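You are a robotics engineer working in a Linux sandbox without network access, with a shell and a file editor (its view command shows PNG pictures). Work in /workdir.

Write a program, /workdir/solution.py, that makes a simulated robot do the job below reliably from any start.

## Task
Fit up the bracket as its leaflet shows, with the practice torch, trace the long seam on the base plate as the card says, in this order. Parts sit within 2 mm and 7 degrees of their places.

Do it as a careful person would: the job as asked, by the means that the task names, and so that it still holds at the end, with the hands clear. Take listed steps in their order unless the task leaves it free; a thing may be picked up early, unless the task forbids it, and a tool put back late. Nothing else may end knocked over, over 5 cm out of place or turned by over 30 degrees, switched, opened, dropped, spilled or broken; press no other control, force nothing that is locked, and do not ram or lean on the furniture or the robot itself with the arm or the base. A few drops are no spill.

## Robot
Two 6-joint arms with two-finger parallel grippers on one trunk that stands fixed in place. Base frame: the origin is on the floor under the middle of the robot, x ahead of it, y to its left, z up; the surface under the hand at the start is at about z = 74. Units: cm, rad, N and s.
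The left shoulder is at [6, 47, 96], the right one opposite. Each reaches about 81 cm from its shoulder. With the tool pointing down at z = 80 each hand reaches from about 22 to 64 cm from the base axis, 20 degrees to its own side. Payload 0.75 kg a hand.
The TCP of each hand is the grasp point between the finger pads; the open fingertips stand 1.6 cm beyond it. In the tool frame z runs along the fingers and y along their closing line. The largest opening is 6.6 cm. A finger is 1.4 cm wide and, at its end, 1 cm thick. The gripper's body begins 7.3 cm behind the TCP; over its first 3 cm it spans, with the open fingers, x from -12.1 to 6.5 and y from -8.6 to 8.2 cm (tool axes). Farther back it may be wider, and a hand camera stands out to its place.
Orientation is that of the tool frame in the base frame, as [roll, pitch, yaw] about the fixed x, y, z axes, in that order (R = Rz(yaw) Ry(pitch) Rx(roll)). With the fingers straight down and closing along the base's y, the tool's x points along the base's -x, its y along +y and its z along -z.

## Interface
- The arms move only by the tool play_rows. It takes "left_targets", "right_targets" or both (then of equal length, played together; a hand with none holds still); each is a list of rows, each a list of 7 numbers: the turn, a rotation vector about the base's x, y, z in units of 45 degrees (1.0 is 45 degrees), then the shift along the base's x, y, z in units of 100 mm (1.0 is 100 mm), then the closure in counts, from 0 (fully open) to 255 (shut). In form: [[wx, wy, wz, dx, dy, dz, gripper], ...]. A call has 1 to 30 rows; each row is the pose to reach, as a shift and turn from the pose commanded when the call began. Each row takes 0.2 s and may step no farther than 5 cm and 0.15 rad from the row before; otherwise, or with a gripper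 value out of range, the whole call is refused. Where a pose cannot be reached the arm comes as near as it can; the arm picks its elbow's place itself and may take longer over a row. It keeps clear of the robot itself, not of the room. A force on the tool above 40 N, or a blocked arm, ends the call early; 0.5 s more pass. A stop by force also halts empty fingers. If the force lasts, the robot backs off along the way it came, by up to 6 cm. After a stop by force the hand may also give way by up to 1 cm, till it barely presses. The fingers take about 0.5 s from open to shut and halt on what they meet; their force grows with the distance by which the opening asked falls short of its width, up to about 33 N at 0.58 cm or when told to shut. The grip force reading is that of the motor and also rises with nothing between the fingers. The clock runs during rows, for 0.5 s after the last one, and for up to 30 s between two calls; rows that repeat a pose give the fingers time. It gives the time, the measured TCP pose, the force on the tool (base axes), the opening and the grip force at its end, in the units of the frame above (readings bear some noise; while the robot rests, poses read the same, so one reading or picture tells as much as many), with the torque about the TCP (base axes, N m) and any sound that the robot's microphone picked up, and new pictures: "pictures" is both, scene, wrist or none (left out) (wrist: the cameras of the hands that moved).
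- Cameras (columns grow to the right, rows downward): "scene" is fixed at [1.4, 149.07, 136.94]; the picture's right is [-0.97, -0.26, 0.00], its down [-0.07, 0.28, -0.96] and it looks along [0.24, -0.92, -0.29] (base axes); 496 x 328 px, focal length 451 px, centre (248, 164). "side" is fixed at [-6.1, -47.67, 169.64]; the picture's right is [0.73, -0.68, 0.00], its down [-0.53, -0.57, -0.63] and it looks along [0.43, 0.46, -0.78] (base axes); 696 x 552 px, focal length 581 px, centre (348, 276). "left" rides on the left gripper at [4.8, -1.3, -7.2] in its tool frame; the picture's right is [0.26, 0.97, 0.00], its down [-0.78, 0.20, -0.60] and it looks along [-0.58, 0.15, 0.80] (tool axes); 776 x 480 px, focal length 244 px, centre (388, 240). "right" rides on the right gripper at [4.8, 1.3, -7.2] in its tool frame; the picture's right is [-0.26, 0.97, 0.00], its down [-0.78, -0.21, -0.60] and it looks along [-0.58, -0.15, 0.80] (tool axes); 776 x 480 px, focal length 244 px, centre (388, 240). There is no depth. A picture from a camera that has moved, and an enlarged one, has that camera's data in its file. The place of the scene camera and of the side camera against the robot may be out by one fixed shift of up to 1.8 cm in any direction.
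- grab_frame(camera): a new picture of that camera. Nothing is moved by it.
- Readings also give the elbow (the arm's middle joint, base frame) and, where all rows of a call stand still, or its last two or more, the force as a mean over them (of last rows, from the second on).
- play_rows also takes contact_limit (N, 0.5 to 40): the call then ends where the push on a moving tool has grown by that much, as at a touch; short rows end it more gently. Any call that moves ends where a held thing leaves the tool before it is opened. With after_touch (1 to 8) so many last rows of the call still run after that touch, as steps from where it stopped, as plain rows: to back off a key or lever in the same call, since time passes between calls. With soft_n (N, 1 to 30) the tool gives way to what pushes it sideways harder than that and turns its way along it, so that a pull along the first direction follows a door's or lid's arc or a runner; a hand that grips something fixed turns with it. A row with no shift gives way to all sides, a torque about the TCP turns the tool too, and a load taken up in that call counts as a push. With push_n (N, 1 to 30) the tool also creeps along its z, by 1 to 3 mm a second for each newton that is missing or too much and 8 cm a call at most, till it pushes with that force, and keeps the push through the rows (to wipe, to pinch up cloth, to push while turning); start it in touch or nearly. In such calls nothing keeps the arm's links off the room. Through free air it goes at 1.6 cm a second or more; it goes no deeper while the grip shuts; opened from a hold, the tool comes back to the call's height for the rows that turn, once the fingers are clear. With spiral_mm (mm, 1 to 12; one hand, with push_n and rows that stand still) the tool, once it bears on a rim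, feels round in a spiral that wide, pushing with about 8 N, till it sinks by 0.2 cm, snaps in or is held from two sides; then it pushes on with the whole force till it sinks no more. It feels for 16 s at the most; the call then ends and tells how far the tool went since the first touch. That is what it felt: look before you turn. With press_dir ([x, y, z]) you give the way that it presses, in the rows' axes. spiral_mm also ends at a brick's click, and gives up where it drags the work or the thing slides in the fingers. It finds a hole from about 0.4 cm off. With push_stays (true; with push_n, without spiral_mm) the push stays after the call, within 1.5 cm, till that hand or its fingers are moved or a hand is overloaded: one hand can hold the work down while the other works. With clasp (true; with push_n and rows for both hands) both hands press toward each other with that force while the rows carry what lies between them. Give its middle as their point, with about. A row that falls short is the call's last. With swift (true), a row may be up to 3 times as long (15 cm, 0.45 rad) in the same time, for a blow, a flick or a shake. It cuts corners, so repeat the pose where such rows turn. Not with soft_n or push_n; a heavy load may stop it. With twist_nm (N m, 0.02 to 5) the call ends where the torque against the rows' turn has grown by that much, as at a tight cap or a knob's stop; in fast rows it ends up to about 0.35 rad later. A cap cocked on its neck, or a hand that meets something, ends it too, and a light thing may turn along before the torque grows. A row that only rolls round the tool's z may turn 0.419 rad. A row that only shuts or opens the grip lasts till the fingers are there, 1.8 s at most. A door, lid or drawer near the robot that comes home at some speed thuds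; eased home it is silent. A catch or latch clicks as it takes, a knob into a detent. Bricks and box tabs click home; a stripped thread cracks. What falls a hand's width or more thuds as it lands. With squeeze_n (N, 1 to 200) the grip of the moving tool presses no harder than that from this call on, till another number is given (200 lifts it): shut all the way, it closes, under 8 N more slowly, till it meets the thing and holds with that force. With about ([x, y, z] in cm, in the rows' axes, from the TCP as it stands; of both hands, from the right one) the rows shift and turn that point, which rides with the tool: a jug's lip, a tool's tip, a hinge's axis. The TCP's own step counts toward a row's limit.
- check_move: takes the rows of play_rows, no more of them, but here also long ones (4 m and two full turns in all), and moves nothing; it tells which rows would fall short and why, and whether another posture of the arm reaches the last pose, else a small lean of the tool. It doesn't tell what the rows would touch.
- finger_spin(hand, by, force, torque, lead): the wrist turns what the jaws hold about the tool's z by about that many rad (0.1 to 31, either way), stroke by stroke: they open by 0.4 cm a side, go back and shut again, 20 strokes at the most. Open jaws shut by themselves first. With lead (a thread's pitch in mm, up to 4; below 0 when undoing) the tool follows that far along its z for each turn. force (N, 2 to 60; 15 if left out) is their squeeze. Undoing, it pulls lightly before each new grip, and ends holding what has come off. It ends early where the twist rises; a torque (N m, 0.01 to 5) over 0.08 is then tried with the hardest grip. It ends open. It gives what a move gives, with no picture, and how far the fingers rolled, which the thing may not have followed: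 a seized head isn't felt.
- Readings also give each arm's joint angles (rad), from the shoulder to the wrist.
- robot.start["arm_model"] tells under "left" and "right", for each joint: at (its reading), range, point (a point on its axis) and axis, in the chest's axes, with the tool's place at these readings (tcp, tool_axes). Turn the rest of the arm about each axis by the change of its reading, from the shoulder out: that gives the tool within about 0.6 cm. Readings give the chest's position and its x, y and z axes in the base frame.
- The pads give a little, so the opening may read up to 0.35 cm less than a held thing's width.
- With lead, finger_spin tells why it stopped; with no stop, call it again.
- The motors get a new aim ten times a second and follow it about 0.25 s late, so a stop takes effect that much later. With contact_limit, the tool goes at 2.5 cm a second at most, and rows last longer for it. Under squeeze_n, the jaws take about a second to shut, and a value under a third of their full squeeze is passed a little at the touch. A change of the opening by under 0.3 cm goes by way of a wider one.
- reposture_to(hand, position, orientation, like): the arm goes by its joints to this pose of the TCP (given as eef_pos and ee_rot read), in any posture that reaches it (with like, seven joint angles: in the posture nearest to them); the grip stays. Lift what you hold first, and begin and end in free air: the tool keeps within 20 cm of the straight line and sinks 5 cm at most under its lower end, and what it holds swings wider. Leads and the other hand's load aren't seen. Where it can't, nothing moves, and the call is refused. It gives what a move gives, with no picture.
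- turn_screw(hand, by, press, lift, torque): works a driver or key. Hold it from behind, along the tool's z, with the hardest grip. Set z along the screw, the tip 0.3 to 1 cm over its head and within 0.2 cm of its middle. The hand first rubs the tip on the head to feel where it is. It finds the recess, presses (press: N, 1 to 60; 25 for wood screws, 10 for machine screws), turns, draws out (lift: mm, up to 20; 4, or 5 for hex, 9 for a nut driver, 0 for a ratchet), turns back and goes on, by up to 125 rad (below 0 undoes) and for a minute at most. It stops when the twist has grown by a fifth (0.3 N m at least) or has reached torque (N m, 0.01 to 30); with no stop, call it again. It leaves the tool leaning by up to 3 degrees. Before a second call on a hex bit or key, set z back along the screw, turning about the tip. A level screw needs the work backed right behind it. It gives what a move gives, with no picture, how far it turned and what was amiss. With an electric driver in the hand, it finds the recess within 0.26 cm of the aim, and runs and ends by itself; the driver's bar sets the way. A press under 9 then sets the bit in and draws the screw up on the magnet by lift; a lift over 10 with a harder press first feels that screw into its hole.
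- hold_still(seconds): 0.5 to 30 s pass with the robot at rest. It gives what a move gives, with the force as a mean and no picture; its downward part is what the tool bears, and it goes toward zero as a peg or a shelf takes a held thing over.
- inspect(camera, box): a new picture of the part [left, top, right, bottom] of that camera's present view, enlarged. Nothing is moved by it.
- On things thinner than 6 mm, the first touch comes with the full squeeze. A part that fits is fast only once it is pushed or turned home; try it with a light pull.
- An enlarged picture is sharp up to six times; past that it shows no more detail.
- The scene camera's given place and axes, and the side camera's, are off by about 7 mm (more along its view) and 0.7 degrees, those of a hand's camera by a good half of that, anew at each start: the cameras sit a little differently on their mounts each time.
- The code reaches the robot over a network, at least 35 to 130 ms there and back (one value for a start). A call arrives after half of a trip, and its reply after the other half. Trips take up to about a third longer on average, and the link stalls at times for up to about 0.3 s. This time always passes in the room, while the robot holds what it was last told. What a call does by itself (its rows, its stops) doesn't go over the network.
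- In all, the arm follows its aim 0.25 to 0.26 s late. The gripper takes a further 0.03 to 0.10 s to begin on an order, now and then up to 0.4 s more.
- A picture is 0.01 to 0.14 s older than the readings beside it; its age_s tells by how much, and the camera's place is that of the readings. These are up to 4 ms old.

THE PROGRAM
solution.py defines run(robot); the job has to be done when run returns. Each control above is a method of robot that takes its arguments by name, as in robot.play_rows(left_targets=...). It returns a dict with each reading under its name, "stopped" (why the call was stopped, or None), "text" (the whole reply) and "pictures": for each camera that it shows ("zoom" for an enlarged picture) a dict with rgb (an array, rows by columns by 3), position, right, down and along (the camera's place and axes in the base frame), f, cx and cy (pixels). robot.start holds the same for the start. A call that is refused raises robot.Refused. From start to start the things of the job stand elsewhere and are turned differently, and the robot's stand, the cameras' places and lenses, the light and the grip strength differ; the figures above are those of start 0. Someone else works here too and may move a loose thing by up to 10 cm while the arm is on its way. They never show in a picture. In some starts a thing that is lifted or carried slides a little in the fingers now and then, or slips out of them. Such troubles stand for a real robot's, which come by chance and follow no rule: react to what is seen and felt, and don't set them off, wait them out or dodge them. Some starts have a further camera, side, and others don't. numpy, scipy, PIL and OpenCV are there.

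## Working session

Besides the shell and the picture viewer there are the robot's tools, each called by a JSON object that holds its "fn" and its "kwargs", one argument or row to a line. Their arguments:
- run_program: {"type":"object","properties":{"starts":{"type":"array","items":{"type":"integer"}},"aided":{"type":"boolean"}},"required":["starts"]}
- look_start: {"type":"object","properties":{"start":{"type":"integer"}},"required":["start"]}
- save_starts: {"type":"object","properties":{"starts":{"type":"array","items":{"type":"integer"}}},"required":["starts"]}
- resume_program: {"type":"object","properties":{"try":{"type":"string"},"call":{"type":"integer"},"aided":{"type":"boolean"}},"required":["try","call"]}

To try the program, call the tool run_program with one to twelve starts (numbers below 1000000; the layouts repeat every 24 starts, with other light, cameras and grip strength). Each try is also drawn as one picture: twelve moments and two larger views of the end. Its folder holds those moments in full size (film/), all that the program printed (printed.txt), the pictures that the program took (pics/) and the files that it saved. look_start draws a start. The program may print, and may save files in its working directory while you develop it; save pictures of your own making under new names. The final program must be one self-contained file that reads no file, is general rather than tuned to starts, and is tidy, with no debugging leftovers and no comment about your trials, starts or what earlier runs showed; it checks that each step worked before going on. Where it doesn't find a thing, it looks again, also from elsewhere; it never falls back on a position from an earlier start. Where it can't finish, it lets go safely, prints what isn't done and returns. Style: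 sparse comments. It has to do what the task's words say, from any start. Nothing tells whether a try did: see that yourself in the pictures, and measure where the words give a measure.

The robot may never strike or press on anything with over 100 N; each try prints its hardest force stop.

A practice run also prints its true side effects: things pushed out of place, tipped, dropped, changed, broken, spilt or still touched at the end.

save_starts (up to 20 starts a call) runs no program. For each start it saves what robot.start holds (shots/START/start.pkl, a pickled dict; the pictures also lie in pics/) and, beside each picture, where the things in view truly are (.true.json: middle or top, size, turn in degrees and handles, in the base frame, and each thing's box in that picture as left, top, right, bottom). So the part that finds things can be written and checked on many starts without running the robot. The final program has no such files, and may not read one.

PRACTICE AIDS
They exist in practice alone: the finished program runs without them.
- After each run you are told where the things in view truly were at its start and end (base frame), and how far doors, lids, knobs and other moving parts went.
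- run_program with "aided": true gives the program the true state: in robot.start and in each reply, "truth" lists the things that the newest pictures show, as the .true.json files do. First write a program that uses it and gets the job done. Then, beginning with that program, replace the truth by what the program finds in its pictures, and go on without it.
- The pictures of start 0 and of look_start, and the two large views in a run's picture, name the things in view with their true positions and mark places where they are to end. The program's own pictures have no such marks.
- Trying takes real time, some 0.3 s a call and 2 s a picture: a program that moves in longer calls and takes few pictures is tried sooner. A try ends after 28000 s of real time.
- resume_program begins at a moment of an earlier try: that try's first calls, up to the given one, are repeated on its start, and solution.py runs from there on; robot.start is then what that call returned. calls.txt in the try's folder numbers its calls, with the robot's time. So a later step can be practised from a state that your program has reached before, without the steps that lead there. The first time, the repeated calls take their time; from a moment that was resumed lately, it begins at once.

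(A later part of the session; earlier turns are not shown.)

```bash
cd /workdir && cat src/m_skills.py
```

```text
# ---------------------------------------------------------------- handling

PARKED = {'left': np.array([-0.25, -0.45, 1.9, 0, 1.35, 0]), 'right': np.array([0.25, -0.45, 1.9, 0, 1.35, 0])}
IN_PADS = np.array([[0.15, 1, 0.15], [1, 0.1, 1]])


class Hands(Planner):
    def __init__(self, robot):
        super().__init__(robot)
        self.taken, self.placed = set(), {}

    def park(self, hand):
        if abs(self.arms[hand].q - PARKED[hand]).max() > 0.1:
            self.travel(hand, PARKED[hand])

    def reach(self, hand, T):
        """Travel to a pose, the other arm making way if need be."""
        goal, rival = self.joints(hand, T), other(hand)
        if leeway(goal) < -0.1:
            raise Trouble(f'the {hand} hand cannot reach there')
        if not self.held(rival):
            path = self.steps(hand, self.arms[hand].q, goal)
            if self.room(hand, path, self.skin(hand), [(shape, T) for shape, T in self.arm_bulk(rival)], 4, -99).min() < 4:
                self.park(rival)
        self.travel(hand, goal)
        self.check_hold(hand)

    def shape_hand(self, hand, opening):
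        """Set the opening of an empty hand, away from all that its fingers could touch."""
        skin = np.vstack([hand_skin(hand, width) for width in np.linspace(self.arms[hand].width, opening, 4)])
        if self.room(hand, self.arms[hand].q[None], skin, self.obstacles(hand)) < 0.5:
            self.park(hand)
        self.grip(hand, opening)

    def watch(self, hand, points, skip=(), sweep=(), floor=TABLE, stay=True):
        """Bring a free hand to where its camera has a good view of the points, across the other hand's view."""
        arm, middle, count, uniform = self.arms[hand], points.mean(0), 900, self.rng.uniform
        along = unit(unit(middle - SHOULDER[hand]) - uniform(0, 1.2, (count, 1)) ** 2 * EZ + self.rng.normal(size=(count, 3)) * 0.6)
        turns = tool_axes(along, np.cross(EZ, along) + self.rng.normal(size=(count, 3)) * 0.4)
        mount = self.where(hand + ' camera', hand)
        ahead = mount[:3, 3] + uniform(15, 40, (count, 1)) * (EZ - uniform(0, 0.4, (count, 1)) * EX)
        q = np.vstack([arm.q] * stay + [self.joints(hand, pose(middle, turns) @ pose(-ahead), 1)])
        q = q[leeway(q) > 0.05]
        q = q[self.room(hand, q, hand_skin(hand, MOST_OPEN), self.obstacles(hand) + list(sweep), 5, floor) > 3.5]
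        eyes = self.true_pose(hand, q) @ mount
        local, sight = apply(inv(eyes), points), middle - eyes[:, :3, 3]
        seen = self.lenses[hand].shows(local, 15)
        for shape, T in hand_bulk(hand, inv(mount), arm.width)[1:]:
            seen[seen] = ~hidden(local[seen], shape, T, 0)
        for (k, point), (shape, T) in itertools.product(enumerate(points), self.obstacles(hand, skip)):
            seen[:, k] &= ~hidden(eyes[:, :3, 3] - point, shape, shifted(T, -point), -0.05)
        crossing = norm(np.cross(unit(sight), unit(middle - self.where(other(hand) + ' camera')[:3, 3])), axis=1)
        merit = seen.mean(1) ** 2 * (0.5 + crossing) / (norm(sight, axis=1) + 14) * (1 - 0.25 * (q != arm.q).any(1))
        for best in q[np.argsort(-merit)[:3]]:
            if (best == arm.q).all():
                return
            path = self.route(hand, best)
            if path is not None:
                self.play(hand, path)
                return

    def outline(self, name):
        skin = SKINS.get(kind_of(name), shape_of(name).corners)
        return apply(self.where(name), skin[::len(skin) // 30 + 1])

    def study(self, name, cameras):
        """Look at a thing and what is round it. Gives the best share of its edges that was seen."""
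        shares = [self.take_in(picture).get(name) for picture in self.close_ups(cameras, self.outline(name), 4)]
        return max([share for share in shares if share is not None], default=None)

    def doubt(self, name):
        """Allow for what may have happened to a part unseen. A plate in its slots keeps its foot, but can come to lean."""
        if name in PLATES and self.belief.parent[name] in ('board', 'base'):
            home = self.placed[name].pose if name in self.placed else self.belief.local[name]
            off = twist_of(inv(home) @ self.belief.local[name])
            if name in self.placed and abs(off[1:] * [8, 8, 1, 1, 1.5]).max() < 0.3:
                self.belief.put(name, 'base', home @ spun(EX, off[0]), 0.003, 0.02)
            self.belief.loosen(name, [0.1, 0.003, 0.003], 0.04)
        elif name not in FIXTURES:
            self.belief.loosen(name, 0.01, 0.06)

    def ground(self, name):
        """A loose thing rests on what is under it, and does not sink into that."""
        for attempt in range(3 if name not in FIXTURES and not self.belief.parent[name] else 0):
            T, J = self.belief.frame(name)
            points = apply(T, SKINS[kind_of(name)])
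            gaps, raised = distances(np.stack([points, points + 0.1 * EZ]), self.scenery([name]), 1)
            lowest = np.where(raised - gaps > 0.09, gaps, np.inf).argmin()
            if -0.6 < gaps[lowest] < (-0.04 if attempt else 0.7):
                self.belief.measure((adjoint(pose(-points[lowest])) @ J)[5:], -gaps[[lowest]], 0.04)

    def find_in_hand(self, name, cameras, points=None):
        """See how a held thing sits, and hunt for it where it has slid. Gives each camera's share of it."""
        hand = self.belief.parent[name]
        pictures = self.close_ups(cameras, self.outline(name) if points is None else points, 4)
        self.belief.loosen(name, *IN_PADS * [[0.02], [0.08]], self.where(hand, name))
        shares = {picture.camera: self.take_in(picture).get(name) for picture in pictures}
        pictures = [picture for picture in pictures if shares[picture.camera] is not None]
        shares = {picture.camera: shares[picture.camera] for picture in pictures}
        if min(shares.values(), default=1) < 0.45 or max(shares.values(), default=1) < 0.55:
            before = self.belief.saved()
            self.belief.loosen(name, *IN_PADS * [[0.12], [0.4]], self.where(hand, name))
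            slides = self.rng.normal(size=(24, 6)) * [0, 0.4, 0, 0.8, 0, 0.8] * np.linspace(0, 1, 24)[:, None] ** 0.5
            bar = max(sum(shares.values()) + 0.25, 0.6 * len(shares))
            found = self.hunt(name, nudge(slides) @ self.where(name, hand), pictures[::-1], [name], bar)
            note('hunted', name, shares, found)
            if found:
                return dict(zip(shares, found[::-1]))
            self.belief.restore(before)
            if max(shares.values()) < 0.5:
                raise Lost(name)
        return shares

    def close_on(self, name, hand, grasp, place):
        """Shut a hand on a thing, as if that were at the place. Gives how the thing then sits in the hand."""
        giver, like = self.belief.parent[name], inv(self.where(name)) @ place

        def goal():
            return self.where(name) @ like @ grasp.pose

        self.shape_hand(hand, grasp.opening)
        self.reach(hand, backed(goal()))
        if giver in HANDS:
            if self.find_in_hand(name, [giver, hand]).get(hand, 1) < 0.45:
                raise Trouble(f'the {hand} hand does not make out the {name}')
        else:
            self.belief.loosen(name, [0, 0, 0.01], [0.1, 0.1, 0.02], pose(R=self.where(name)[:3, :3].T))
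            share = self.study(name, [hand])
            if share is None or 0.3 < share < 0.5:
                self.watch(other(hand), self.outline(name), [name])
                share = self.study(name, [other(hand), 'side'])
            if (share or 0) < 0.5:
                self.lose(name)
        back = self.clear_at(hand, name, like @ grasp.pose)
        self.slide(hand, backed(goal(), back))
        self.study(name, [hand, giver])
        self.settle(hand, backed(goal(), back), tolerance=0.15)
        self.slide(hand, goal(), 0.5, contact_limit=18)
        if gap(self.where(hand), goal())[0] > 0.7:
            self.slide(hand, backed(goal()))
            raise Trouble(f'the {hand} hand touched something on its way to the {name}')
        self.settle(hand, goal(), tolerance=0.1, upright=0.7)
        if giver is None:
            self.touch_down(hand, name)
        off = twist_of(inv(self.where(hand)) @ goal()) * [0, 1, 0, 1, 0, 1]
        if abs(self.grip(hand, 0) - grasp.width + 0.1) > 0.35:
            self.let_go(hand, grasp.opening)
            if giver in HANDS:
                raise Trouble(f'the {hand} hand missed the {name}')
            self.lose(name)
        return nudge(off) @ inv(grasp.pose)

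    def pick(self, name, hand, grasp, run):
        """Take a thing from where it rests, or from the other hand."""
        giver = self.belief.parent[name]
        in_hand = self.close_on(name, hand, grasp, run[0])
        self.taken.add(name)
        self.placed.pop(name, None)
        drag = (run[-1] - run[0])[:3, 3] * [1, 1, 0]
        if norm(drag) > 1:
            self.slide(hand, shifted(self.where(hand), drag + 0.3 * EZ), 0.5)
        self.belief.put(name, hand, in_hand, *IN_PADS * [[0.04], [0.15]])
        if giver in HANDS:
            self.steady(hand)
            self.let_go(giver, self.arms[giver].width + 1.6)
        else:
            self.slide(hand, shifted(self.where(hand), LIFT * EZ), 0.6)
        self.check_hold(hand)
        self.find_in_hand(name, [hand, giver])
        if giver is None and name in LOOKALIKES:
            pictures = self.close_ups([hand, other(hand), 'side'], self.outline(name), 3)
            self.hunt(name, self.belief.local[name] @ LOOKALIKES[name], pictures, [name], 0, 1)

    def straighten(self, name, place):
        """Set a leaning plate upright, by shutting the fingers on it where it should stand."""
        grasps = grasps_of(name)
        grasps = Grasp(*(values[grasps.width < 1] for values in grasps._replace(opening=grasps.opening + 2.2)))
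        costs = np.array([self.fits(hand, name, grasps, place[None, None])[0] for hand in HANDS]) + grasps.cost / 3
        h, j = np.unravel_index(costs.argmin(), costs.shape)
        if np.isfinite(costs[h, j]):
            self.close_on(name, HANDS[h], Grasp(*(values[j] for values in grasps)), place)
            self.let_go(HANDS[h], grasps.opening[j])
            self.belief.put(name, 'base', self.where(None, 'base') @ place, 0.02, 0.08)
            self.check_plates(HANDS[h])

    def check_plates(self, hand):
        """See whether the plates that stand in the base plate have come to lean."""
        plates = [name for name in PLATES if name in self.things and self.belief.parent[name] == 'base']
        for name in plates:
            self.doubt(name)
        if plates:
            for picture in self.close_ups([other(hand), 'side', hand], np.vstack([self.outline(name) for name in plates]), 2):
                self.take_in(picture)

    def clear_at(self, hand, name, tool):
        """How far behind a grasp the fingertips are clear of the thing."""
        skin = apply(inv(tool), SKINS[kind_of(name)])
        return min(PAD_END + 0.4 - skin[abs(skin[:, 0]) < 1.5, 2].min(initial=1), BACK_OFF)

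    def steady(self, hand):
        """Take up or give up a weight without moving."""
        self.play(hand, self.arms[hand].q[None])

    def let_go(self, hand, opening):
        self.steady(hand)
        self.grip(hand, opening)
        self.slide(hand, backed(self.where(hand)), 0.7)

    def bring(self, name, runs, opens=True):
        """Get a thing into a hand that can take it along one of the runs. Gives the hand and the run."""
        for _ in range(10):
            step, cost = self.plan(name, runs(), opens)
            holder = self.belief.parent[name]
            if np.isinf(cost):
                self.unblock(name, runs, opens)
            elif step.action == 'finish':
                return step.hand, step.run
            elif step.action == 'lay':
                self.lay(name, holder, step.run[0])
            elif step.action == 'pass':
                self.reach(holder, step.run[0] @ self.where(holder, name))
                self.pick(name, step.hand, step.grasp, [self.where(name)])
            else:
                self.pick(name, step.hand, step.grasp, step.run)
        raise Trouble(f'no way to bring the {name} to its place')

    def put_down(self, name, home=None):
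        """Lay a thing back where it was, if the hand can do that directly, or else on a free part of the table."""
        if home is not None:
            step, cost = self.plan(name, with_lift(home[None]))
            if step.action == 'finish' and np.isfinite(cost):
                return self.lay(name, step.hand, home)
        places = self.free_places(name)
        hand, run = self.bring(name, lambda: with_lift(places))
        self.lay(name, hand, run[0])

    def unblock(self, name, runs, opens):
        """Free the hand, or take away a loose thing that is in the way, or slide the thing to where it can be grasped."""
        def movable(thing):
            return np.isfinite(self.plan(thing, with_lift(self.free_places(thing)))[1])

        if self.belief.parent[name] in HANDS:
            if not movable(name):
                raise Trouble(f'no way to put down the {name}')
            return self.put_down(name)
        for thing in [thing for thing in self.things if thing not in (name, *FIXTURES) and not self.belief.parent[thing]]:
            self.things.remove(thing)
            freed = np.isfinite(self.plan(name, runs(), opens)[1])
            self.things.append(thing)
            if freed and movable(thing):
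                return self.put_down(thing)
        self.shove(name)

    def shove(self, name):
        """Push a thing along with the fingertips."""
        hand, stroke, opening, place = self.plan_shove(name)
        start = self.where(name)
        self.shape_hand(hand, opening)
        self.reach(hand, backed(stroke[0]))
        if (self.study(name, [hand, 'side']) or 0) < 0.5 or gap(start, self.where(name))[0] > 1:
            self.lose(name)
        moved = self.where(name) @ inv(start)
        stroke = shifted(stroke, (moved @ stroke[0] - stroke[0])[:3, 3])
        self.settle(hand, backed(stroke[0], 1.2), tolerance=0.15)
        self.slide(hand, stroke[0], 0.5)
        self.touch_down(hand, name)
        self.play(hand, self.joints(hand, shifted(stroke, (self.where(hand) - stroke[0])[2, 3] * EZ)), push=2)
        note('shoved', (self.where(hand) - stroke[-1])[:3, 3], self.arms[hand].force, place[:3, 3])
        self.slide(hand, backed(stroke[-3]), 0.6)
        self.belief.put(name, None, place, [0.03, 0.03, 0.15], [0.6, 0.6, 0.1])
        self.taken.add(name)
        self.check_resting(name, hand)

    def touch_down(self, hand, name):
        """Bring fingertips that are just over what a thing lies on down onto that."""
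        tips = apply(self.where(hand), hand_skin(hand, self.arms[hand].width)[:2 * len(FINGER_SKIN)])
        under, lower = distances(np.stack([tips, tips - 0.1 * EZ]), self.scenery([name]), 1).min(1)
        if under - lower > 0.09 and under < 0.4:
            self.slide(hand, shifted(self.where(hand), -(under + 0.05) * EZ), 0.1)

    def check_resting(self, name, hand):
        if (self.study(name, [hand, other(hand), 'side']) or 0) < 0.55:
            self.lose(name)
        self.ground(name)

    def lay(self, name, hand, place):
        self.reach(hand, shifted(place, LIFT * EZ) @ self.where(hand, name))
        self.watch(other(hand), self.outline(name), [name])
        with contextlib.suppress(Lost):
            self.find_in_hand(name, [hand, other(hand)])
        self.slide(hand, shifted(place, 0.5 * EZ) @ self.where(hand, name), 0.5)
        self.settle(hand, shifted(place, 0.5 * EZ) @ self.where(hand, name), tolerance=0.15)
        self.sink(hand, lambda height: shifted(place, height * EZ) @ self.where(hand, name))
        self.belief.put(name, None, place, 0.05, [0.3, 0.3, 0.05])
        self.let_go(hand, self.arms[hand].width + 1.6)
        self.check_resting(name, hand)

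    def enter(self, hand, tool, rim, foot):
        """Take a held thing's foot past the rim of its opening: by the shoulder alone, so that it cannot drift."""
        arm, entry = self.arms[hand], self.joints(hand, tool(rim - 0.05))
        down = np.eye(6)[1] / -jacobian(hand, entry, foot)[5, 1]
        self.settle(hand, self.true_pose(hand, entry - 0.3 * down), foot, 0.05, 0.3)
        note('over', (self.where(hand) - tool(rim))[:3, 3])
        drop = apply(self.where(hand) - tool(rim - 0.25), foot)[2]
        self.play(hand, np.linspace(arm.q, arm.q + drop * down, 6)[1:], rest=False)

    def sink(self, hand, tool, clicks=False):
        """Go on down to height 0, pressing a little where it sticks, and harder where a click is due."""
        def height():
            return (self.where(hand) - tool(0))[2, 3]

        push = 0
        self.heard.clear()
        for _ in range(16):
            before = height()
            self.slide(hand, tool(max(before - 0.35, -0.2)), 0.12, rest=False, push=push)
            note('sink', push, round(height(), 2), self.arms[hand].force)
            if before - height() < 0.12:
                push += 4
            if self.clicked() or push > (20 if clicks and height() < 1 else 8 if height() > 0.15 else 0):
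                return

    def clicked(self):
        return any('snap' in sound or 'click' in sound for sound in self.heard)

    def seat(self, name, seat):
        hand, run = self.bring(name, lambda: self.where(seat.parent) @ seat_runs(name, seat))
        seated, cameras = inv(self.where(seat.parent)) @ run[0], [hand, other(hand), 'side']
        is_pin, corners = kind_of(name) == 'pin', shape_of(name).corners

        def tool(height, away=0.0):
            return self.where(seat.parent) @ shifted(seated, height * EZ + away * seat.away) @ self.where(hand, name)

        self.reach(hand, tool(seat.depth + 2.5, 1.5))
        self.watch(other(hand), apply(run[0] @ inv(self.where(name)), self.outline(name)), [name])
        self.look(hand)
        self.find_in_hand(name, cameras)
        self.slide(hand, tool(seat.depth + 0.9, 0.4), 0.6, rest=False)
        for attempt in range(5):
            self.slide(hand, tool(seat.depth + 0.35), 0.2)
            self.find_in_hand(name, cameras[:2])
            self.enter(hand, tool, seat.depth, apply(self.where(name, hand), -seat.depth * EZ * (name != 'base')))
            self.sink(hand, tool, is_pin)
            self.find_in_hand(name, cameras[:2])
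            heights = apply(self.where(name, seat.parent) - seated, corners)[:, 2]
            note('down', apply(self.where(name, seat.parent) - seated, corners).mean(0), heights.max(), self.arms[hand].force)
            if heights.max() < (1.0 if is_pin else 0.25):
                break
            self.slide(hand, shifted(self.where(hand), EZ * (seat.depth + 0.6 - heights.min())), 0.3)
        else:
            raise Trouble(f'the {name} does not go in')
        self.belief.attach(name, seat.parent)
        self.placed[name] = seat
        self.let_go(hand, self.arms[hand].width + 1.6)
        self.belief.loosen(name, 0.06, 0.12)
        self.study(name, cameras[:2])
        self.check_plates(hand)
        note('seated', twist_of(inv(seated) @ self.where(name, seat.parent)))
        if is_pin and not self.clicked():
            self.press(name)

    def press(self, name):
        """Press a pin home with shut fingertips."""
        tips = fingertips(range(0, 360, 20), 0)

        def top():
            return pose(apply(self.where(name), 2.4 * EZ))

        costs = np.array([self.fits(hand, name, tips, with_lift(top()[None]))[0] for hand in HANDS]) + tips.cost
        h, j = np.unravel_index(costs.argmin(), costs.shape)
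        hand = HANDS[h]
        if np.isinf(costs[h, j]):
            raise Trouble(f'no way to press the {name}')

        def goal(height):
            return shifted(top() @ tips.pose[j], height * EZ)

        self.shape_hand(hand, 0)
        self.reach(hand, goal(3))
        self.look(hand)
        self.slide(hand, goal(0.8))
        self.study(name, [hand])
        self.settle(hand, goal(0.5), [0, 0, PAD_END], 0.12)
        self.sink(hand, lambda height: goal(height - 0.5), True)
        self.steady(hand)
        self.slide(hand, goal(3))
        self.belief.loosen(name, 0.05, [0.05, 0.05, 0.4])
        self.study(name, [hand])
        note('pressed', self.where(name, 'base')[:3, 3])
```

```bash
cd /workdir && cat src/n_survey.py src/p_job.py
```

```text
# ---------------------------------------------------------------- finding the things

PARTS = ('torch', 'base', 'web', 'end', 'gusset', 'pin 0', 'pin 1')
GRAIN = {'jig': 1.8, 'board': 2.2, 'rest': 1.3, 'leaflet': 3, 'card': 3, 'torch': 1.6, 'base': 1.3, 'web': 1.2,
         'gusset': 0.7, 'end': 0.8, 'pin': 0.7}
# Where each hand's camera goes, and the point that it looks at.
LOOKOUTS = [{'left': ([17, 12, 119], [44, -2, 74]), 'right': ([17, -20, 119], [43, -14, 74])},
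            {'left': ([20, 26, 116], [46, 22, 74]), 'right': ([24, -8, 116], [48, 8, 74])},
            {'left': ([20, 4, 116], [60, -20, 78]), 'right': ([20, -36, 116], [52, -38, 78])},
            {'left': ([42, 34, 116], [52, 12, 74]), 'right': ([40, -44, 116], [48, -24, 74])},
            {'left': ([32, 10, 112], [58, 8, 74]), 'right': ([16, -24, 110], [34, -12, 74])}]


class Survey(Hands):
    def go_to_lookout(self, hand, eye, target):
        along = unit(np.subtract(target, eye))
        camera = pose(eye, tool_axes(along, np.cross(along, np.cross(EZ, along)))) @ spun(EX, rad(-27))
        if not self.held(hand) and self.arms[hand].width < MOST_OPEN - 0.5:
            self.shape_hand(hand, MOST_OPEN)
        self.reach(hand, camera @ self.where(hand, hand + ' camera'))

    def clues(self, picture):
        """What a picture shows besides the robot and the things that are known."""
        eye = self.where(picture.camera + ' camera')
        columns, rows = (np.arange(2, size, 5) for size in picture.size)
        rays = picture.rays(grid(rows, columns)[:, ::-1])
        points = rays * ((eye[2, 3] - TABLE - 4.5) / np.maximum(-rays @ eye[2, :3], 0.05))[:, None]
        free, unexplained = np.ones(len(points), bool), np.ones(picture.size[::-1], 'u1')
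        for name, (shape, T, margin) in self.screens(picture.camera):
            free[free] = ~hidden(points[free], shape, T, margin)
            if name in self.things:
                for u, v in picture.pixels(apply(T, edges_in_view(picture, shape, T, [], 1500)[:, :3])):
                    cv2.circle(unexplained, (round(u), round(v)), 2, 0, -1)
        free = cv2.resize(free.reshape(len(rows), -1).astype('f4'), picture.size.tolist())
        return Clues(picture, eye, free, unexplained)

    def relief(self):
        """The height of the table and of the known things on it, for each square cm."""
        heights = np.full((128, 256), TABLE)
        for name in self.things:
            if name not in SIGNS and self.belief.parent[name] not in HANDS:
                points = apply(self.where(name), SKINS[kind_of(name)])
                np.maximum.at(heights, tuple(points[:, :2].round().astype(int).T), points[:, 2])
        return heights

    def scatter(self, kind, low, high, step):
        """Random ways for a thing to lie with its middle over a box, clear of what is known; half of them lie on top of that."""
        loose, rng, corners = kind not in FIXTURES, self.rng, SHAPES[kind].corners
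        rests, turn = (RESTS[kind], np.pi) if loose else (np.eye(4)[None], 1.0)
        size = norm(np.ptp(corners, axis=0))
        count = int(np.clip(np.prod(np.subtract(high, low)[:2]) * len(rests) * turn * size / step ** 3, 20000, 300000))
        steep = rng.choice([0, min(0.4, 3 / size), 0.7 if kind in PLATES else 0], (3000, 1), p=[0.55, 0.3, 0.15])
        turns = spun(EZ, rng.uniform(-turn, turn, 3000) - np.pi / 2) @ pose(R=rot(rng.normal(size=(3000, 3)) * steep * loose))
        turns = turns @ rests[rng.integers(len(rests), size=3000)]
        turns[:, 2, 3] -= apply(turns, corners)[..., 2].min(1)
        places = shifted(turns[rng.integers(3000, size=count)], rng.uniform(low, high, (count, 3)))
        if loose:
            points = apply(places[::2], SKINS[kind][::len(SKINS[kind]) // 12])
            places[::2, 2, 3] += (self.relief()[tuple(points[..., :2].round().astype(int).T)].T - points[..., 2]).max(1)
        middles = apply(places, corners.mean(0))
        twins = [norm(middles - self.outline(name).mean(0), axis=1) > 1.7 for name in self.things if kind_of(name) == kind]
        return places[np.all([distances(middles, self.scenery(), 0, 0) > -0.5] + twins, 0)]

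    def start_at(self, name, T, camera):
        """Believe a thing to be about where that camera seems to see it."""
        kind, eye, belief = kind_of(name), camera + ' camera', self.belief
        seen = inv(self.where(eye)) @ T
        belief.put(name, eye, seen, 0.08, GRAIN[kind] / 2.5)
        belief.loosen(name, 0, [0, 0, 2], pose(R=seen[:3, :3].T @ turn_onto(EZ, unit(seen[:3, 3]))))
        belief.attach(name, None)
        level = (adjoint(pose(-T[:3, 3])) @ belief.frame(name)[1])[[0, 1, 5]]
        belief.measure(level, np.zeros(3), np.array([1e-3, 1e-3, 0.02] if kind in FIXTURES else [0.3, 0.3, 1]))

    def rests(self, name):
        """Whether a thing would lie still there, without cutting into anything."""
        if name in FIXTURES:
            return True
        points = apply(self.where(name), SKINS[kind_of(name)])
        gaps = distances(points, self.scenery(), 1)
        props = (points[gaps < 0.75] - apply(self.where(name), CENTRE_OF_MASS[kind_of(name)])) @ ring([0, 0, 0], EZ, 1, 12).T
        return gaps.min() > -0.45 and props.max(0, initial=-9).min() > -0.9 and distances(points, self.scenery(SIGNS), 1).min() < 0.6

    def adopt(self, name, options, pictures, parent=None):
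        """Keep the pose that the pictures bear out best: two of them, or one for a known place on a parent.
        Gives the best share that any picture had."""
        before, best, most = self.belief.saved(), (0, None), None
        for T in options if pictures else []:
            if parent:
                self.belief.put(name, parent, T, 0.02, 0.1)
                self.doubt(name)
            else:
                self.start_at(name, T, pictures[0].camera)
            shares = [self.observe(picture, [name]).get(name) for picture in pictures]
            shares = sorted((share for share in shares if share is not None), reverse=True)
            note('trial', name, self.where(name)[:3, 3], self.where(name)[2, :3], np.array(shares), self.rests(name))
            most = max(shares[:1] + [most or 0]) if shares else most
            borne = shares[:1] >= [0.62] if parent else shares[1:2] >= [0.5] and shares[0] >= 0.62 and self.rests(name)
            if borne and sum(shares) > best[0]:
                best = sum(shares), self.belief.saved()
            self.belief.restore(before)
        if best[0]:
            self.belief.restore(best[1])
            self.things.append(name)
            self.ground(name)
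        return most

    def find(self, name, overviews, cameras):
        """Search the overviews for a thing, then close-ups of the likeliest spots."""
        kind, lift = kind_of(name), 0 if name in FIXTURES else 1.2
        step, low, high = GRAIN[kind], [22, -66], [92 if name in SIGNS else 72, 52]
        if name in self.last_seen:
            low, high = (np.clip(self.last_seen[name][:2] + way, low, high) for way in (-17, 17))
        places = self.scatter(kind, [*low, TABLE], [*high, TABLE + lift], step)
        places, merits = search([self.clues(picture) for picture in overviews], kind, places, step, self.rng)
        note('search', name, [(T[:2, 3].round().tolist(), round(float(m), 2)) for T, m in zip(places, merits)][:5])
        middle = [SHAPES[kind].corners.mean(0)]
        for T in places[distinct(places, merits - max(0.16, 0.6 * merits[0]), middle, 3, 3)]:
            pictures, options = self.close_ups(cameras, apply(T, SHAPES[kind].corners), 3), [T]
            if lift and pictures:
                spot = np.r_[apply(T, CENTRE_OF_MASS[kind])[:2], TABLE + 1.4]
                near = self.scatter(kind, spot - [1.5, 1.5, 1.4], spot + [1.5, 1.5, 1.4], step / 2)
                options, fine = search([self.clues(picture) for picture in pictures], kind, near, step / 2, self.rng)
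                note('fine', fine[:6])
                options = options[fine >= 0.8 * fine[0]][:4]
            share = self.adopt(name, options, pictures)
            if name in self.things:
                return
            if (share or 0) >= 0.62:
                self.hints.setdefault(name, apply(T, middle)[0])

    def missing_at_home(self, name, cameras):
        """Look where a part was put, or where it belongs on the board. Tells whether it is seen not to be there."""
        if name in self.placed:
            parent, options = self.placed[name].parent, self.placed[name].pose[None]
        elif name in ON_BOARD and name not in self.taken:
            parent, options = 'board', ON_BOARD[name] @ HALF_TURNS[:{'base': 4, 'web': 1}.get(name, 2)]
        else:
            return True
        if parent not in self.things:
            return False
        if name in PLATES:
            options = (options @ spun(EX, [0, -0.3, 0.3])[:, None]).reshape(-1, 4, 4)
        pictures = self.close_ups(cameras, apply(self.where(parent) @ options[0], shape_of(name).corners), 3)
        share = self.adopt(name, options, pictures, parent)
        return share is not None and name not in self.things

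    def look_round(self, doubted, insist):
        """From where the hands are: check the doubted things and search for the missing ones."""
        overviews = [self.picture(camera) for camera in self.lenses if camera != 'scene']
        for picture in overviews[1::-1]:
            if 'jig' not in self.things:
                self.find('jig', [picture], sorted(self.lenses, key=lambda camera: camera != picture.camera))
        sure = [name for name in self.things if name in FIXTURES]
        overviews = [picture for picture in overviews if max(self.observe(picture, sure).values(), default=0) >= 0.5]
        cameras = [picture.camera for picture in overviews]
        shares = {}
        for name in doubted:
            self.doubt(name)
        for name in sorted(doubted, key=lambda name: -len(shape_of(name).marks) * shape_of(name).pitch):
            if shares.get(name, 0) < 0.72:
                for picture in self.close_ups(cameras, self.outline(name), 4):
                    found = {thing: share for thing, share in self.take_in(picture).items() if thing == name or share >= 0.72}
                    shares.update({thing: max(share, shares.get(thing, 0)) for thing, share in found.items()})
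            if name in shares:
                doubted.remove(name)
                if shares[name] < 0.55:
                    self.forget(name)
                else:
                    self.ground(name)
        wanted = [name for name in FIXTURES + PARTS if name not in self.things and cameras]
        for name in [name for name in wanted if name in FIXTURES]:
            self.find(name, overviews, cameras)
        for name in [name for name in wanted if name in PARTS and (self.missing_at_home(name, cameras) or insist)]:
            if name not in self.things:
                self.find(name, overviews, cameras)

    def survey(self):
        """Look over the table, from one place after another, till each thing is found or seen to be still there."""
        doubted = [name for name in self.things if name != 'jig' and self.belief.parent[name] not in HANDS]
        lookouts = itertools.cycle(LOOKOUTS)
        for attempt in range(10):
            if attempt == 6:
                self.last_seen.clear()
            hints = [name for name in self.hints if name in PARTS and name not in self.things]
            if hints and attempt % 2 and (attempt > 4 or set(SIGNS) <= set(self.things)):
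                points = self.hints.pop(hints[0]) + grid((-4, 0, 4), (-4, 0, 4), (1,))
                for hand in HANDS:
                    self.watch(hand, points, floor=TABLE + 8, stay=False)
            else:
                for hand, (eye, target) in next(lookouts).items():
                    self.go_to_lookout(hand, eye, target)
            self.look_round(doubted, attempt > 3)
            missing = [name for name in FIXTURES + PARTS if name not in self.things]
            note('missing', missing, doubted)
            if not (missing + doubted if attempt < 4 else set(missing) & {'jig', *PARTS}):
                return
        raise Trouble('not found: ' + ', '.join(missing))


# ---------------------------------------------------------------- the job

Seat = namedtuple('Seat', 'parent pose depth away')
SEATS = {'base': Seat('jig', pose([0, 0, BLOCK_TOP + 0.3]), 0.8, np.zeros(3)),
         'web': Seat('base', pose([-0.4, 1.6, 0.3]), 0.6, np.zeros(3)),
         'gusset': Seat('base', pose([-5.8, -0.65, 0.3], ACROSS), 0.6, -EY),
         'end': Seat('base', pose([7.14, 0, 0.3], ACROSS), 0.6, EX)}
PIN_SEATS = [Seat('base', pose([x, 0, 0.3]), 2.0, np.zeros(3)) for x in PIN_HOLES]
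SEAM = np.array([[-5.55, 1.35, 0.3], [6.89, 1.35, 0.3]])
BEAD = grid(np.arange(-4, 5.4, 0.15), [1.2], [0.45])
ORDER = ('base', 'pin 0', 'pin 1', 'web', 'gusset', 'end')
OVER_JIG = Shape().solid(grid((-13, 13), (-5.2, 5.2), (1.2, 12)), None)


def seats_of(name):
    return PIN_SEATS if kind_of(name) == 'pin' else [SEATS[name]]


def seat_runs(name, seat):
    seated = seat.pose @ like_poses(kind_of(name))
    return np.stack([seated, shifted(seated, seat.away + EZ * (seat.depth + 1.5))], 1)


def seam_runs():
    """Poses of the torch on the base plate from the gusset to the end plate, for each slope and each roll about the nozzle."""
    tips = np.linspace(*SEAM + [[0.65, -0.24, 0.14], [-0.65, -0.24, 0.14]], 3)
    runs = []
    for slope, roll in itertools.product(rad([40, 45, 50]), rad(np.arange(0, 360, 15))):
        middle = rot(-EX * (slope - np.pi / 4)) @ rot(NOZZLE * roll)
        side = np.cross(middle @ NOZZLE, EX)
        runs.append([pose(tip, rot(side * lean) @ middle) @ pose(-TIP) for tip, lean in zip(tips, rad([-21, 0, 21]))])
    return np.array(runs)


class Job(Survey):
    def __init__(self, robot):
        super().__init__(robot)
        self.traced = False

    def clear_seam_runs(self):
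        runs = self.where('base') @ seam_runs()
        body = SKINS['torch'][norm(SKINS['torch'] - TIP, axis=1) > 7]
        return runs[distances(apply(runs, body), self.scenery(['torch']), 2).min((1, 2)) > 1.2]

    def bead(self, cameras):
        """Which points of the seam the cameras see, and which of them show the yellow bead."""
        seen, yellow = np.zeros((2, len(BEAD)), bool)
        for picture in self.close_ups(cameras, apply(self.where('base'), BEAD), 3):
            if self.take_in(picture).get('base', 0) >= 0.6:
                points = apply(self.where('base', picture.camera + ' camera'), BEAD + np.array([0, -0.1, 0.1])[:, None, None] * [0, 1, 1])
                clear = picture.shows(points[0]) & ~np.any([hidden(points[0], shape, T, margin + 0.1)
                                                            for _, (shape, T, margin) in self.screens(picture.camera)], 0)
                paint = cv2.remap(tint_of(picture.blurred(1), YELLOW), picture.pixels(points).astype('f4'), None, cv2.INTER_LINEAR)
                seen, yellow = seen | clear, yellow | clear & (paint.max(0) > 0.4)
        return seen, yellow

    def trace(self):
        hand, run = self.bring('torch', self.clear_seam_runs, False)
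        first, last = (self.where(None, 'base') @ T @ pose(TIP) for T in run[::2])
        tips = np.concatenate([[first], between(first, last, 72)])
        cameras = [hand, other(hand), 'side']

        def tool(tip, standoff=0.0):
            return self.where('base') @ tip @ pose(-TIP - standoff * NOZZLE) @ self.where(hand, 'torch')

        def look():
            self.find_in_hand('torch', cameras, apply(self.where('torch'), [TIP, TIP - 5 * NOZZLE]))
            note('tip', apply(self.where('torch', 'base'), TIP))
            return apply(self.where('torch', 'base'), TIP)

        self.reach(hand, tool(first, 5))
        sweep = [part for q in self.joints(hand, tool(tips[::18])) for part in self.arm_bulk(hand, q=q)]
        self.watch(other(hand), apply(self.where('base'), tips[::8, :3, 3]), ['torch'], sweep)
        self.look(hand)
        self.look(other(hand))
        for attempt in range(3):
            for standoff in (2.0, 0.8):
                look()
                self.slide(hand, tool(first, standoff), 0.25)
            look()
            point = apply(self.where('torch', hand), TIP)
            self.settle(hand, tool(first, 0.4), point, 0.1, 1)
            self.slide(hand, tool(first), 0.1)
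            self.settle(hand, tool(first), point, 0.1, 1)
            misses = [look()[1:] - SEAM[0, 1:]]
            for part in np.split(tips[1:], [20, 42, 64]):
                self.play(hand, self.joints(hand, tool(part)), rest=len(part) < 10, learn=True)
                misses.append(look()[1:] - SEAM[0, 1:])
            self.slide(hand, tool(last, 4), 0.2)
            note('misses', norm(misses, axis=1))
            seen, yellow = self.bead(cameras)
            if not seen.all():
                self.watch(other(hand), apply(self.where('base'), BEAD[~seen]), sweep=sweep)
                seen, yellow = np.array([seen, yellow]) | self.bead([other(hand)])
            note('bead', seen.mean(), yellow.mean())
            if (yellow == seen).all() and (seen.all() or norm(misses, axis=1).max() < 0.42):
                return self.check_plates(hand)
            self.play(hand, self.joints(hand, tool(tips[::-3], 4)))
        raise Trouble('the bead has gaps')

    def height_in(self, name, seat):
        """How high a part stands over its seat; infinite where it is not in it."""
        if self.belief.parent[name] in HANDS:
            return np.inf
        T = inv(seat.pose) @ self.where(name, seat.parent)
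        turn = np.arccos(min(T[2, 2], 1)) if kind_of(name) == 'pin' else norm(rotvec(T[:3, :3]))
        if norm(T[:2, 3]) > 0.3 or turn > 0.3 or abs(T[2, 3]) > 1.6:
            return np.inf
        return max(apply(T, x * EX)[2] for x in shape_of(name).corners[:, 0])

    def seated(self, name):
        if name in PLATES:
            return self.height_in(name, SEATS[name]) < 0.19 and self.where(name, 'base')[2, 2] > np.cos(0.06)
        return any(self.height_in(name, seat) < 0.25 for seat in seats_of(name))

    def make_way(self, name):
        """Take off the jig the loose things that are in a part's way."""
        space = [(OVER_JIG, self.where('jig'))]
        for thing in PARTS:
            if thing != name and (thing == 'torch' or min(self.height_in(thing, seat) for seat in seats_of(thing)) > 2):
                if distances(apply(self.where(thing), SKINS[kind_of(thing)]), space, 1, 0).min() < 0:
                    self.put_down(thing)

    def fit_pin(self):
        """Press home a pin that stands in its hole, or else set the one that is easier to start with."""
        pins, holes = [name for name in PARTS if kind_of(name) == 'pin'], list(PIN_SEATS)
        for name, seat in itertools.product(list(pins), PIN_SEATS):
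            if self.height_in(name, seat) < 2:
                if not self.seated(name):
                    return self.press(name)
                pins.remove(name)
                holes = [hole for hole in holes if hole is not seat]
        costs = np.array([[min(self.plan(name, self.where('base') @ seat_runs(name, seat))[1], 99) for seat in holes] for name in pins])
        i, j = np.unravel_index((1.01 * costs + costs[::-1, ::-1]).argmin(), costs.shape)
        self.make_way(pins[i])
        self.seat(pins[i], holes[j])

    def undone(self):
        steps = [name for name in ORDER if name not in self.things or not self.seated(name)]
        return steps + ['seam'] * (not self.traced)

    def next_step(self):
        step = self.undone()[0]
        note('STEP', step)
        self.traced = False
        for name in filter(None, map(self.held, HANDS)):
            if kind_of(name) != {'seam': 'torch'}.get(step, kind_of(step)):
                self.put_down(name)
        if step == 'seam':
            home = None if self.belief.parent['torch'] in HANDS else self.where('torch')
            self.trace()
            self.traced = True
            self.put_down('torch', home)
        elif kind_of(step) == 'pin':
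            self.fit_pin()
        else:
            if step in PLATES and self.height_in(step, SEATS[step]) < 0.3:
                self.straighten(step, self.where('base') @ SEATS[step].pose)
            if not self.seated(step):
                self.make_way(step)
                self.seat(step, SEATS[step])

    def draw_back(self):
        """After a mishap: open the hands that hold nothing, and raise both from what they are near."""
        for hand, arm in self.arms.items():
            if self.room(hand, arm.q[None], self.skin(hand), self.obstacles(hand)) < 1:
                with contextlib.suppress(Trouble):
                    self.slide(hand, shifted(self.where(hand), LIFT * EZ) if self.held(hand) else backed(self.where(hand)), 0.5)

    def empty_hands(self):
        for name in filter(None, map(self.held, HANDS)):
            self.put_down(name)

    def work(self):
        troubles = []
        for _ in range(20):
            try:
                self.survey()
                if not self.undone() and not any(map(self.held, HANDS)):
                    return
                if troubles[-2:] == troubles[-1:] * 2 != []:
                    self.empty_hands()
                for _ in range(10):
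                    if self.undone():
                        self.next_step()
                self.empty_hands()
            except Trouble as trouble:
                note('TROUBLE', repr(trouble))
                troubles.append(str(trouble))
                if troubles[-5:] == troubles[-1:] * 5:
                    raise
                self.draw_back()

    def leave(self):
        """Lay down what the hands still hold, and take them away."""
        for hand in HANDS:
            with contextlib.suppress(Trouble):
                if self.held(hand):
                    self.put_down(self.held(hand))
                self.park(hand)


def run(robot):
    job = Job(robot)
    try:
        for hand in HANDS:
            job.go_to_lookout(hand, *LOOKOUTS[0][hand])
            job.calibrate(hand)
        job.work()
    except (Trouble, robot.Refused) as trouble:
        print('Stopped:', trouble)
    job.leave()
    if job.undone():
        print('Not done:', ', '.join(job.undone()))
```

```bash
cd /workdir && cat mk.py ex/e7.py ex/e9.py src/y_dev.py; cat sm.py tr.sh tq.sh
```

```text
import sys,glob
src=''.join(open(f).read() for f in sorted(glob.glob('/workdir/src/[a-w]_*.py')))
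if len(sys.argv)>1: src+=open('/workdir/src/y_dev.py').read()+''.join('\n'+open(f).read() for f in sys.argv[1:])
compile(src,'solution.py','exec');open('/workdir/solution.py','w').write(src);print(src.count('\n'),'lines')
_init=Job.__init__
def init(self,robot):
    _init(self,robot)
    if robot.start['left_eef_pos'][1]>40: self.lenses.pop('side',0)
Job.__init__=init
_run=run
def run(robot): harness(robot,_run)
_run=run
def run(robot): harness(robot,_run)
_travel=Rig.travel
DROPPED=[];DICE=np.random.default_rng()
def travel(self,hand,goal):
    name=self.held(hand)
    if name and name not in DROPPED and DICE.uniform()<{'pin':0.25,'base':0.25,'torch':0.3}.get(kind_of(name),0.7):
        path=self.route(hand,goal);k=int(DICE.integers(5,15))
        if path is not None and len(path)>k+2:
            DROPPED.append(name);arm=self.arms[hand]
            self.play(hand,path[:k],rest=False);note('DROP',name,self.where(name)[:3,3])
            arm.closure=int(max(0,255*(1-(arm.width+1.5)/6.6)));self.play(hand,path[k:k+2]);self.grip(hand,0);self.check_hold(hand)
    return _travel(self,hand,goal)
Rig.travel=travel
TN={'base':'base plate','web':'web plate','gusset':'small gusset','end':'end plate','pin':'red lock pin','torch':'practice torch'}
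def told(name):
    return [(t['centre'],t.get('yaw'),t.get('tilt')) for t in REC.truth or [] if t['name']==TN.get(kind_of(name))]
_adopt=Survey.adopt
def adopt(self,name,*a,**k):
    r=_adopt(self,name,*a,**k)
    if name in PARTS and name in self.taken:
        c=shape_of(name).corners
        note('ADOPT',name,name in self.things and apply(self.where(name),(c.min(0)+c.max(0))/2),told(name))
    return r
Survey.adopt=adopt


# ================================================================ DEV ONLY
import pickle, time, traceback, sys
np.set_printoptions(precision=2, suppress=True, linewidth=200)


class Recorder:
    def __init__(self, robot):
        self.robot, self.start, self.Refused, self.log = robot, robot.start, robot.Refused, [('start', {}, self.slim(robot.start))]
        self.truth = robot.start.get('truth')
        self.last = robot.start

    def slim(self, r):
        r = dict(r)
        r['pictures'] = {k: {**v, 'rgb': cv2.imencode('.jpg', v['rgb'], [cv2.IMWRITE_JPEG_QUALITY, 97, cv2.IMWRITE_JPEG_SAMPLING_FACTOR, cv2.IMWRITE_JPEG_SAMPLING_FACTOR_444])[1]} for k, v in (r.get('pictures') or {}).items()}
        return r

    def __getattr__(self, name):
        def call(**kw):
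            r = getattr(self.robot, name)(**kw)
            self.log.append((name, kw, self.slim(r)))
            if r.get('truth'): self.truth = r['truth']
            if 'clock' in r and 'left_eef_pos' in r: self.last = r
            for k in r.get('text', '').split('\n'):
                if any(w in k for w in ('click', 'thud', 'sound', 'hear', 'crack')): note('SOUND', k)
            if r.get('stopped'): note('STOP', r['stopped'][:150])
            return r
        return call


REC = None
TRACE = []
def note(*a):
    TRACE.append(' '.join([f'[{len(REC.log) - 1 if REC else 0}]'] + [str(x) for x in a]))


def overlay(rig, picture, names, found):
    im = picture.rgb.copy()
    im = (255 * (im / 255) ** 0.7).astype('u1')
    screens = rig.screens(picture.camera)
    for n in names:
        shape = FINGERS[int(n.split()[-1])][0] if 'finger' in n else shape_of(n)
        T = rig.where(n, picture.camera + ' camera')
        m = edges_in_view(picture, shape, T, [b for k, b in screens if k != n], 400)
        col = (0, 255, 0) if found.get(n, 0) >= 0.5 else (255, 0, 255)
        for u in picture.pixels(apply(T, m[:, :3])): cv2.circle(im, tuple(int(round(a * 16)) for a in u), 12, col, -1, cv2.LINE_AA, 4)
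    cv2.putText(im, f'{len(REC.log) - 1} {picture.camera} ' + ' '.join(f'{k}:{v:.2f}' for k, v in found.items()), (4, 16), 0, 0.5, (255, 255, 0), 1, cv2.LINE_AA)
    cv2.imwrite(f'o{len(REC.log) - 1:04d}_{picture.camera}.jpg', im[..., ::-1])


_observe = Eyes.observe
def observe(self, picture, names, *a, **k):
    before = {n: self.where(n, picture.camera + ' camera') for n in names}
    found = _observe(self, picture, names, *a, **k)
    if sys._getframe(2).f_code.co_name == 'hunt': return found
    note('see', picture.camera, f'x{picture.f / self.lenses[picture.camera].f:.1f}', ' '.join(
        f"{n}:{v:.2f}/{gap(before[n], self.where(n, picture.camera + ' camera'))[0]:.2f}" for n, v in found.items()))
    overlay(self, picture, names, found)
    return found
Eyes.observe = observe


def harness(robot, body):
    global REC
    REC = Recorder(robot)
    t = time.process_time()
    try:
        body(REC)
    except Exception:
        note(traceback.format_exc()); print(traceback.format_exc()[-150:])
    note('cpu', round(time.process_time() - t))
    open('trace.txt', 'w').write('\n'.join(TRACE) + '\n')
    pickle.dump(REC.log, open('log.pkl', 'wb'))
    pickle.dump(STATES, open('states.pkl', 'wb'))


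JIGS = [(51,-17),(55,-20),(53,-9),(46,-3),(51,-22),(53,-16),(51.5,-19.2),(52,-13),(50,-16),(57,-17),(51.9,-19),(49,-19),(54,-21),(51,-19),(57,-4),(50,-9),(57,-24),(47,-15),(56,6),(52,-13),(58,-21),(47,-18),(51.5,-19),(52,-20)]


def traced(cls, name, describe):
    inner = getattr(cls, name)
    def outer(self, *a, **k):
        t = time.process_time()
        result = inner(self, *a, **k)
        note(name, describe(self, result, *a, **k), f'({time.process_time() - t:.1f}s)' if time.process_time() - t > 1 else '')
        return result
    setattr(cls, name, outer)


def tilt_of(T): return round(np.degrees(np.arccos(-T[2, 2])))
traced(Planner, 'plan', lambda s, r, n, *a: f'{n} {r[1]:.1f} {r[0].action} {r[0].hand} w{r[0].grasp.width:.1f} c{r[0].grasp.cost:.1f} z{r[0].grasp.pose[:3, 2]} p{r[0].grasp.pose[:3, 3]}')
traced(Rig, 'travel', lambda s, r, h, q: f'{h} {s.where(h)[:3, 3]} tilt {tilt_of(s.where(h))} q{q}')
traced(Eyes, 'hunt', lambda s, r, f, st, p, n, *b: f'{f} {n} {r and np.array(r)} {s.belief.local[f][:3, 2]}')
traced(Rig, 'settle', lambda s, r, h, *a, **k: f'{h} left {r:.3f}')
traced(Rig, 'grip', lambda s, r, h, o, **k: f'{h} {o:.1f} -> {r} F{s.arms[h].force}')
traced(Rig, 'slide', lambda s, r, h, T, *a, **k: f'{h} miss {s.where(h)[:3, 3] - T[:3, 3]} F{s.arms[h].force} ')
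traced(Hands, 'watch', lambda s, r, h, p, *a, **k: f"{h} dist {norm(s.where(h + ' camera')[:3, 3] - p.mean(0)):.0f}")


_play = Rig.play
def play(self, hand, path, *a, **k):
    q, b = self.arms[hand].q, self.arms[hand].bias
    r = _play(self, hand, path, *a, **k)
    if 0: note('  play', hand, 'want', ((path[-1] - q) * 1e3).round(1), 'got', ((self.arms[hand].q - q) * 1e3).round(1), 'bias', (b * 1e3).round(1))
    return r
Rig.play = play
def resumed(robot, run, call):
    import glob
    d = glob.glob(f'/workdir/runs/{run}')[0]; L = pickle.load(open(d + '/log.pkl', 'rb')); S = pickle.load(open(d + '/states.pkl', 'rb'))
    robot.start = dict(L[0][2]); robot.start['pictures'] = {k: {**v, 'rgb': cv2.imdecode(v['rgb'], 1)} for k, v in robot.start['pictures'].items()}
    robot.log[:] = L[:call + 1]
    r = Job(robot); s = S[call]
    r.belief.__dict__.update(s['belief']); r.belief.P = r.belief.P.astype(float); r.things = s['things']
    for h in HANDS: r.arms[h].__dict__.update(s['arms'][h])
    r.__dict__.update(s.get('rest', {}))
    r.placed = {n: Seat(*v) for n, v in r.placed.items()}
    return r


STATES = {}
_take = Rig.take_readings
def snapshot(rig):
    import copy
    STATES[len(REC.log) - 1] = copy.deepcopy(dict(belief={**rig.belief.__dict__, 'P': rig.belief.P.astype('f4')}, arms={h: a.__dict__ for h, a in rig.arms.items()}, things=rig.things, rest={k: {n: tuple(s) for n, s in v.items()} if k == 'placed' else v for k, v in rig.__dict__.items() if k not in ('robot', 'belief', 'arms', 'where', 'lenses', 'things', 'rng')}))
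def snapped(cls, name):
    inner = getattr(cls, name)
    def outer(self, *a, **k):
        snapshot(self)
        return inner(self, *a, **k)
    setattr(cls, name, outer)
snapped(Planner, 'plan'); snapped(Rig, 'route'); snapped(Eyes, 'observe')
import sys,glob,re
for d in sorted(glob.glob(f'/workdir/runs/{sys.argv[1]}*')):
    out=[];last=None
    for l in open(d+'/trace.txt'):
        m=re.match(r'\[(\d+)\] (STEP|DROP|shoved|TROUBLE|missing|cpu|SOUND|STOP|misses|bead|hunted|hunt|plan|Traceback)(.*)',l)
        if re.match(r'\w*(Error|Refused)',l): out.append(l.strip()[:120])
        if not m: continue
        c,k,t=m.groups();t=t.strip()
        if k=='missing': t='' if t=='[] []' else 'miss'+re.sub(r"['\[\] ]",'',t)
        elif k=='STEP': t=f'|{c} {t}'
        elif k=='SOUND': t=t[7:]
        elif k=='plan': w=t.replace('pin ','pin').split();t=w[2]+w[3][0].upper() if w[2] in('pass','lay') else ''
        elif k=='TROUBLE': t=f'!{c} '+t[:75]
        elif k in ("STOP","DROP","shoved"): t=k
        elif k=='hunt': t='' if 'None' in t else 'hunt:'+t.split()[0]
        elif k=='hunted': t='' if t.endswith('None') else 'slid'
        elif k=='misses': t='tip'+max(re.findall(r'[\d.]+',t),key=float)
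        elif k=='bead': t='bead'+'/'.join(x[:4] for x in t.split())
        else: t=k+t
        if t and t!=last: out.append(t);last=t
    s=' '.join(out);print(d.split('_')[-1],s if len(s)<520 else s[:450]+' ... '+s[-60:])
#!/bin/bash
# tr.sh RUN lo hi [width]
python3 - "$@" <<'P'
import sys,re
run,lo,hi=sys.argv[1],int(sys.argv[2]),int(sys.argv[3]);w=int(sys.argv[4]) if len(sys.argv)>4 else 190
for l in open(f'/workdir/runs/{run}/trace.txt'):
    m=re.match(r'\[(\d+)\]',l)
    if m and lo<=int(m[1])<=hi: print(l.rstrip()[:w])
P
#!/bin/bash
# tq.sh RUN lo hi KEEP : trace with only the named things in 'see' lines
python3 - "$@" <<'P'
import sys,re
run,lo,hi,keep=sys.argv[1],int(sys.argv[2]),int(sys.argv[3]),sys.argv[4].split(',')
out=[]
for l in open(f'/workdir/runs/{run}/trace.txt'):
    m=re.match(r'\[(\d+)\] (\w+)',l)
    if m and lo<=int(m[1])<=hi:
        l=re.sub(r'np.float64\((\d\.\d\d?)\d*\)',r'\1',l.rstrip())
        if m[2]=='see':
            f=[f'{a}:{b}' for a,b in re.findall(r'([a-z]+(?: \d)?):([\d./]+)',l) if a in keep]
            if not f: continue
            l=' '.join(l.split()[:4]+f)
        if m[2] in ('settle',) : continue
        out.append(re.sub(r'\s+',' ',l)[:150])
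print('\n'.join(out))
P
```

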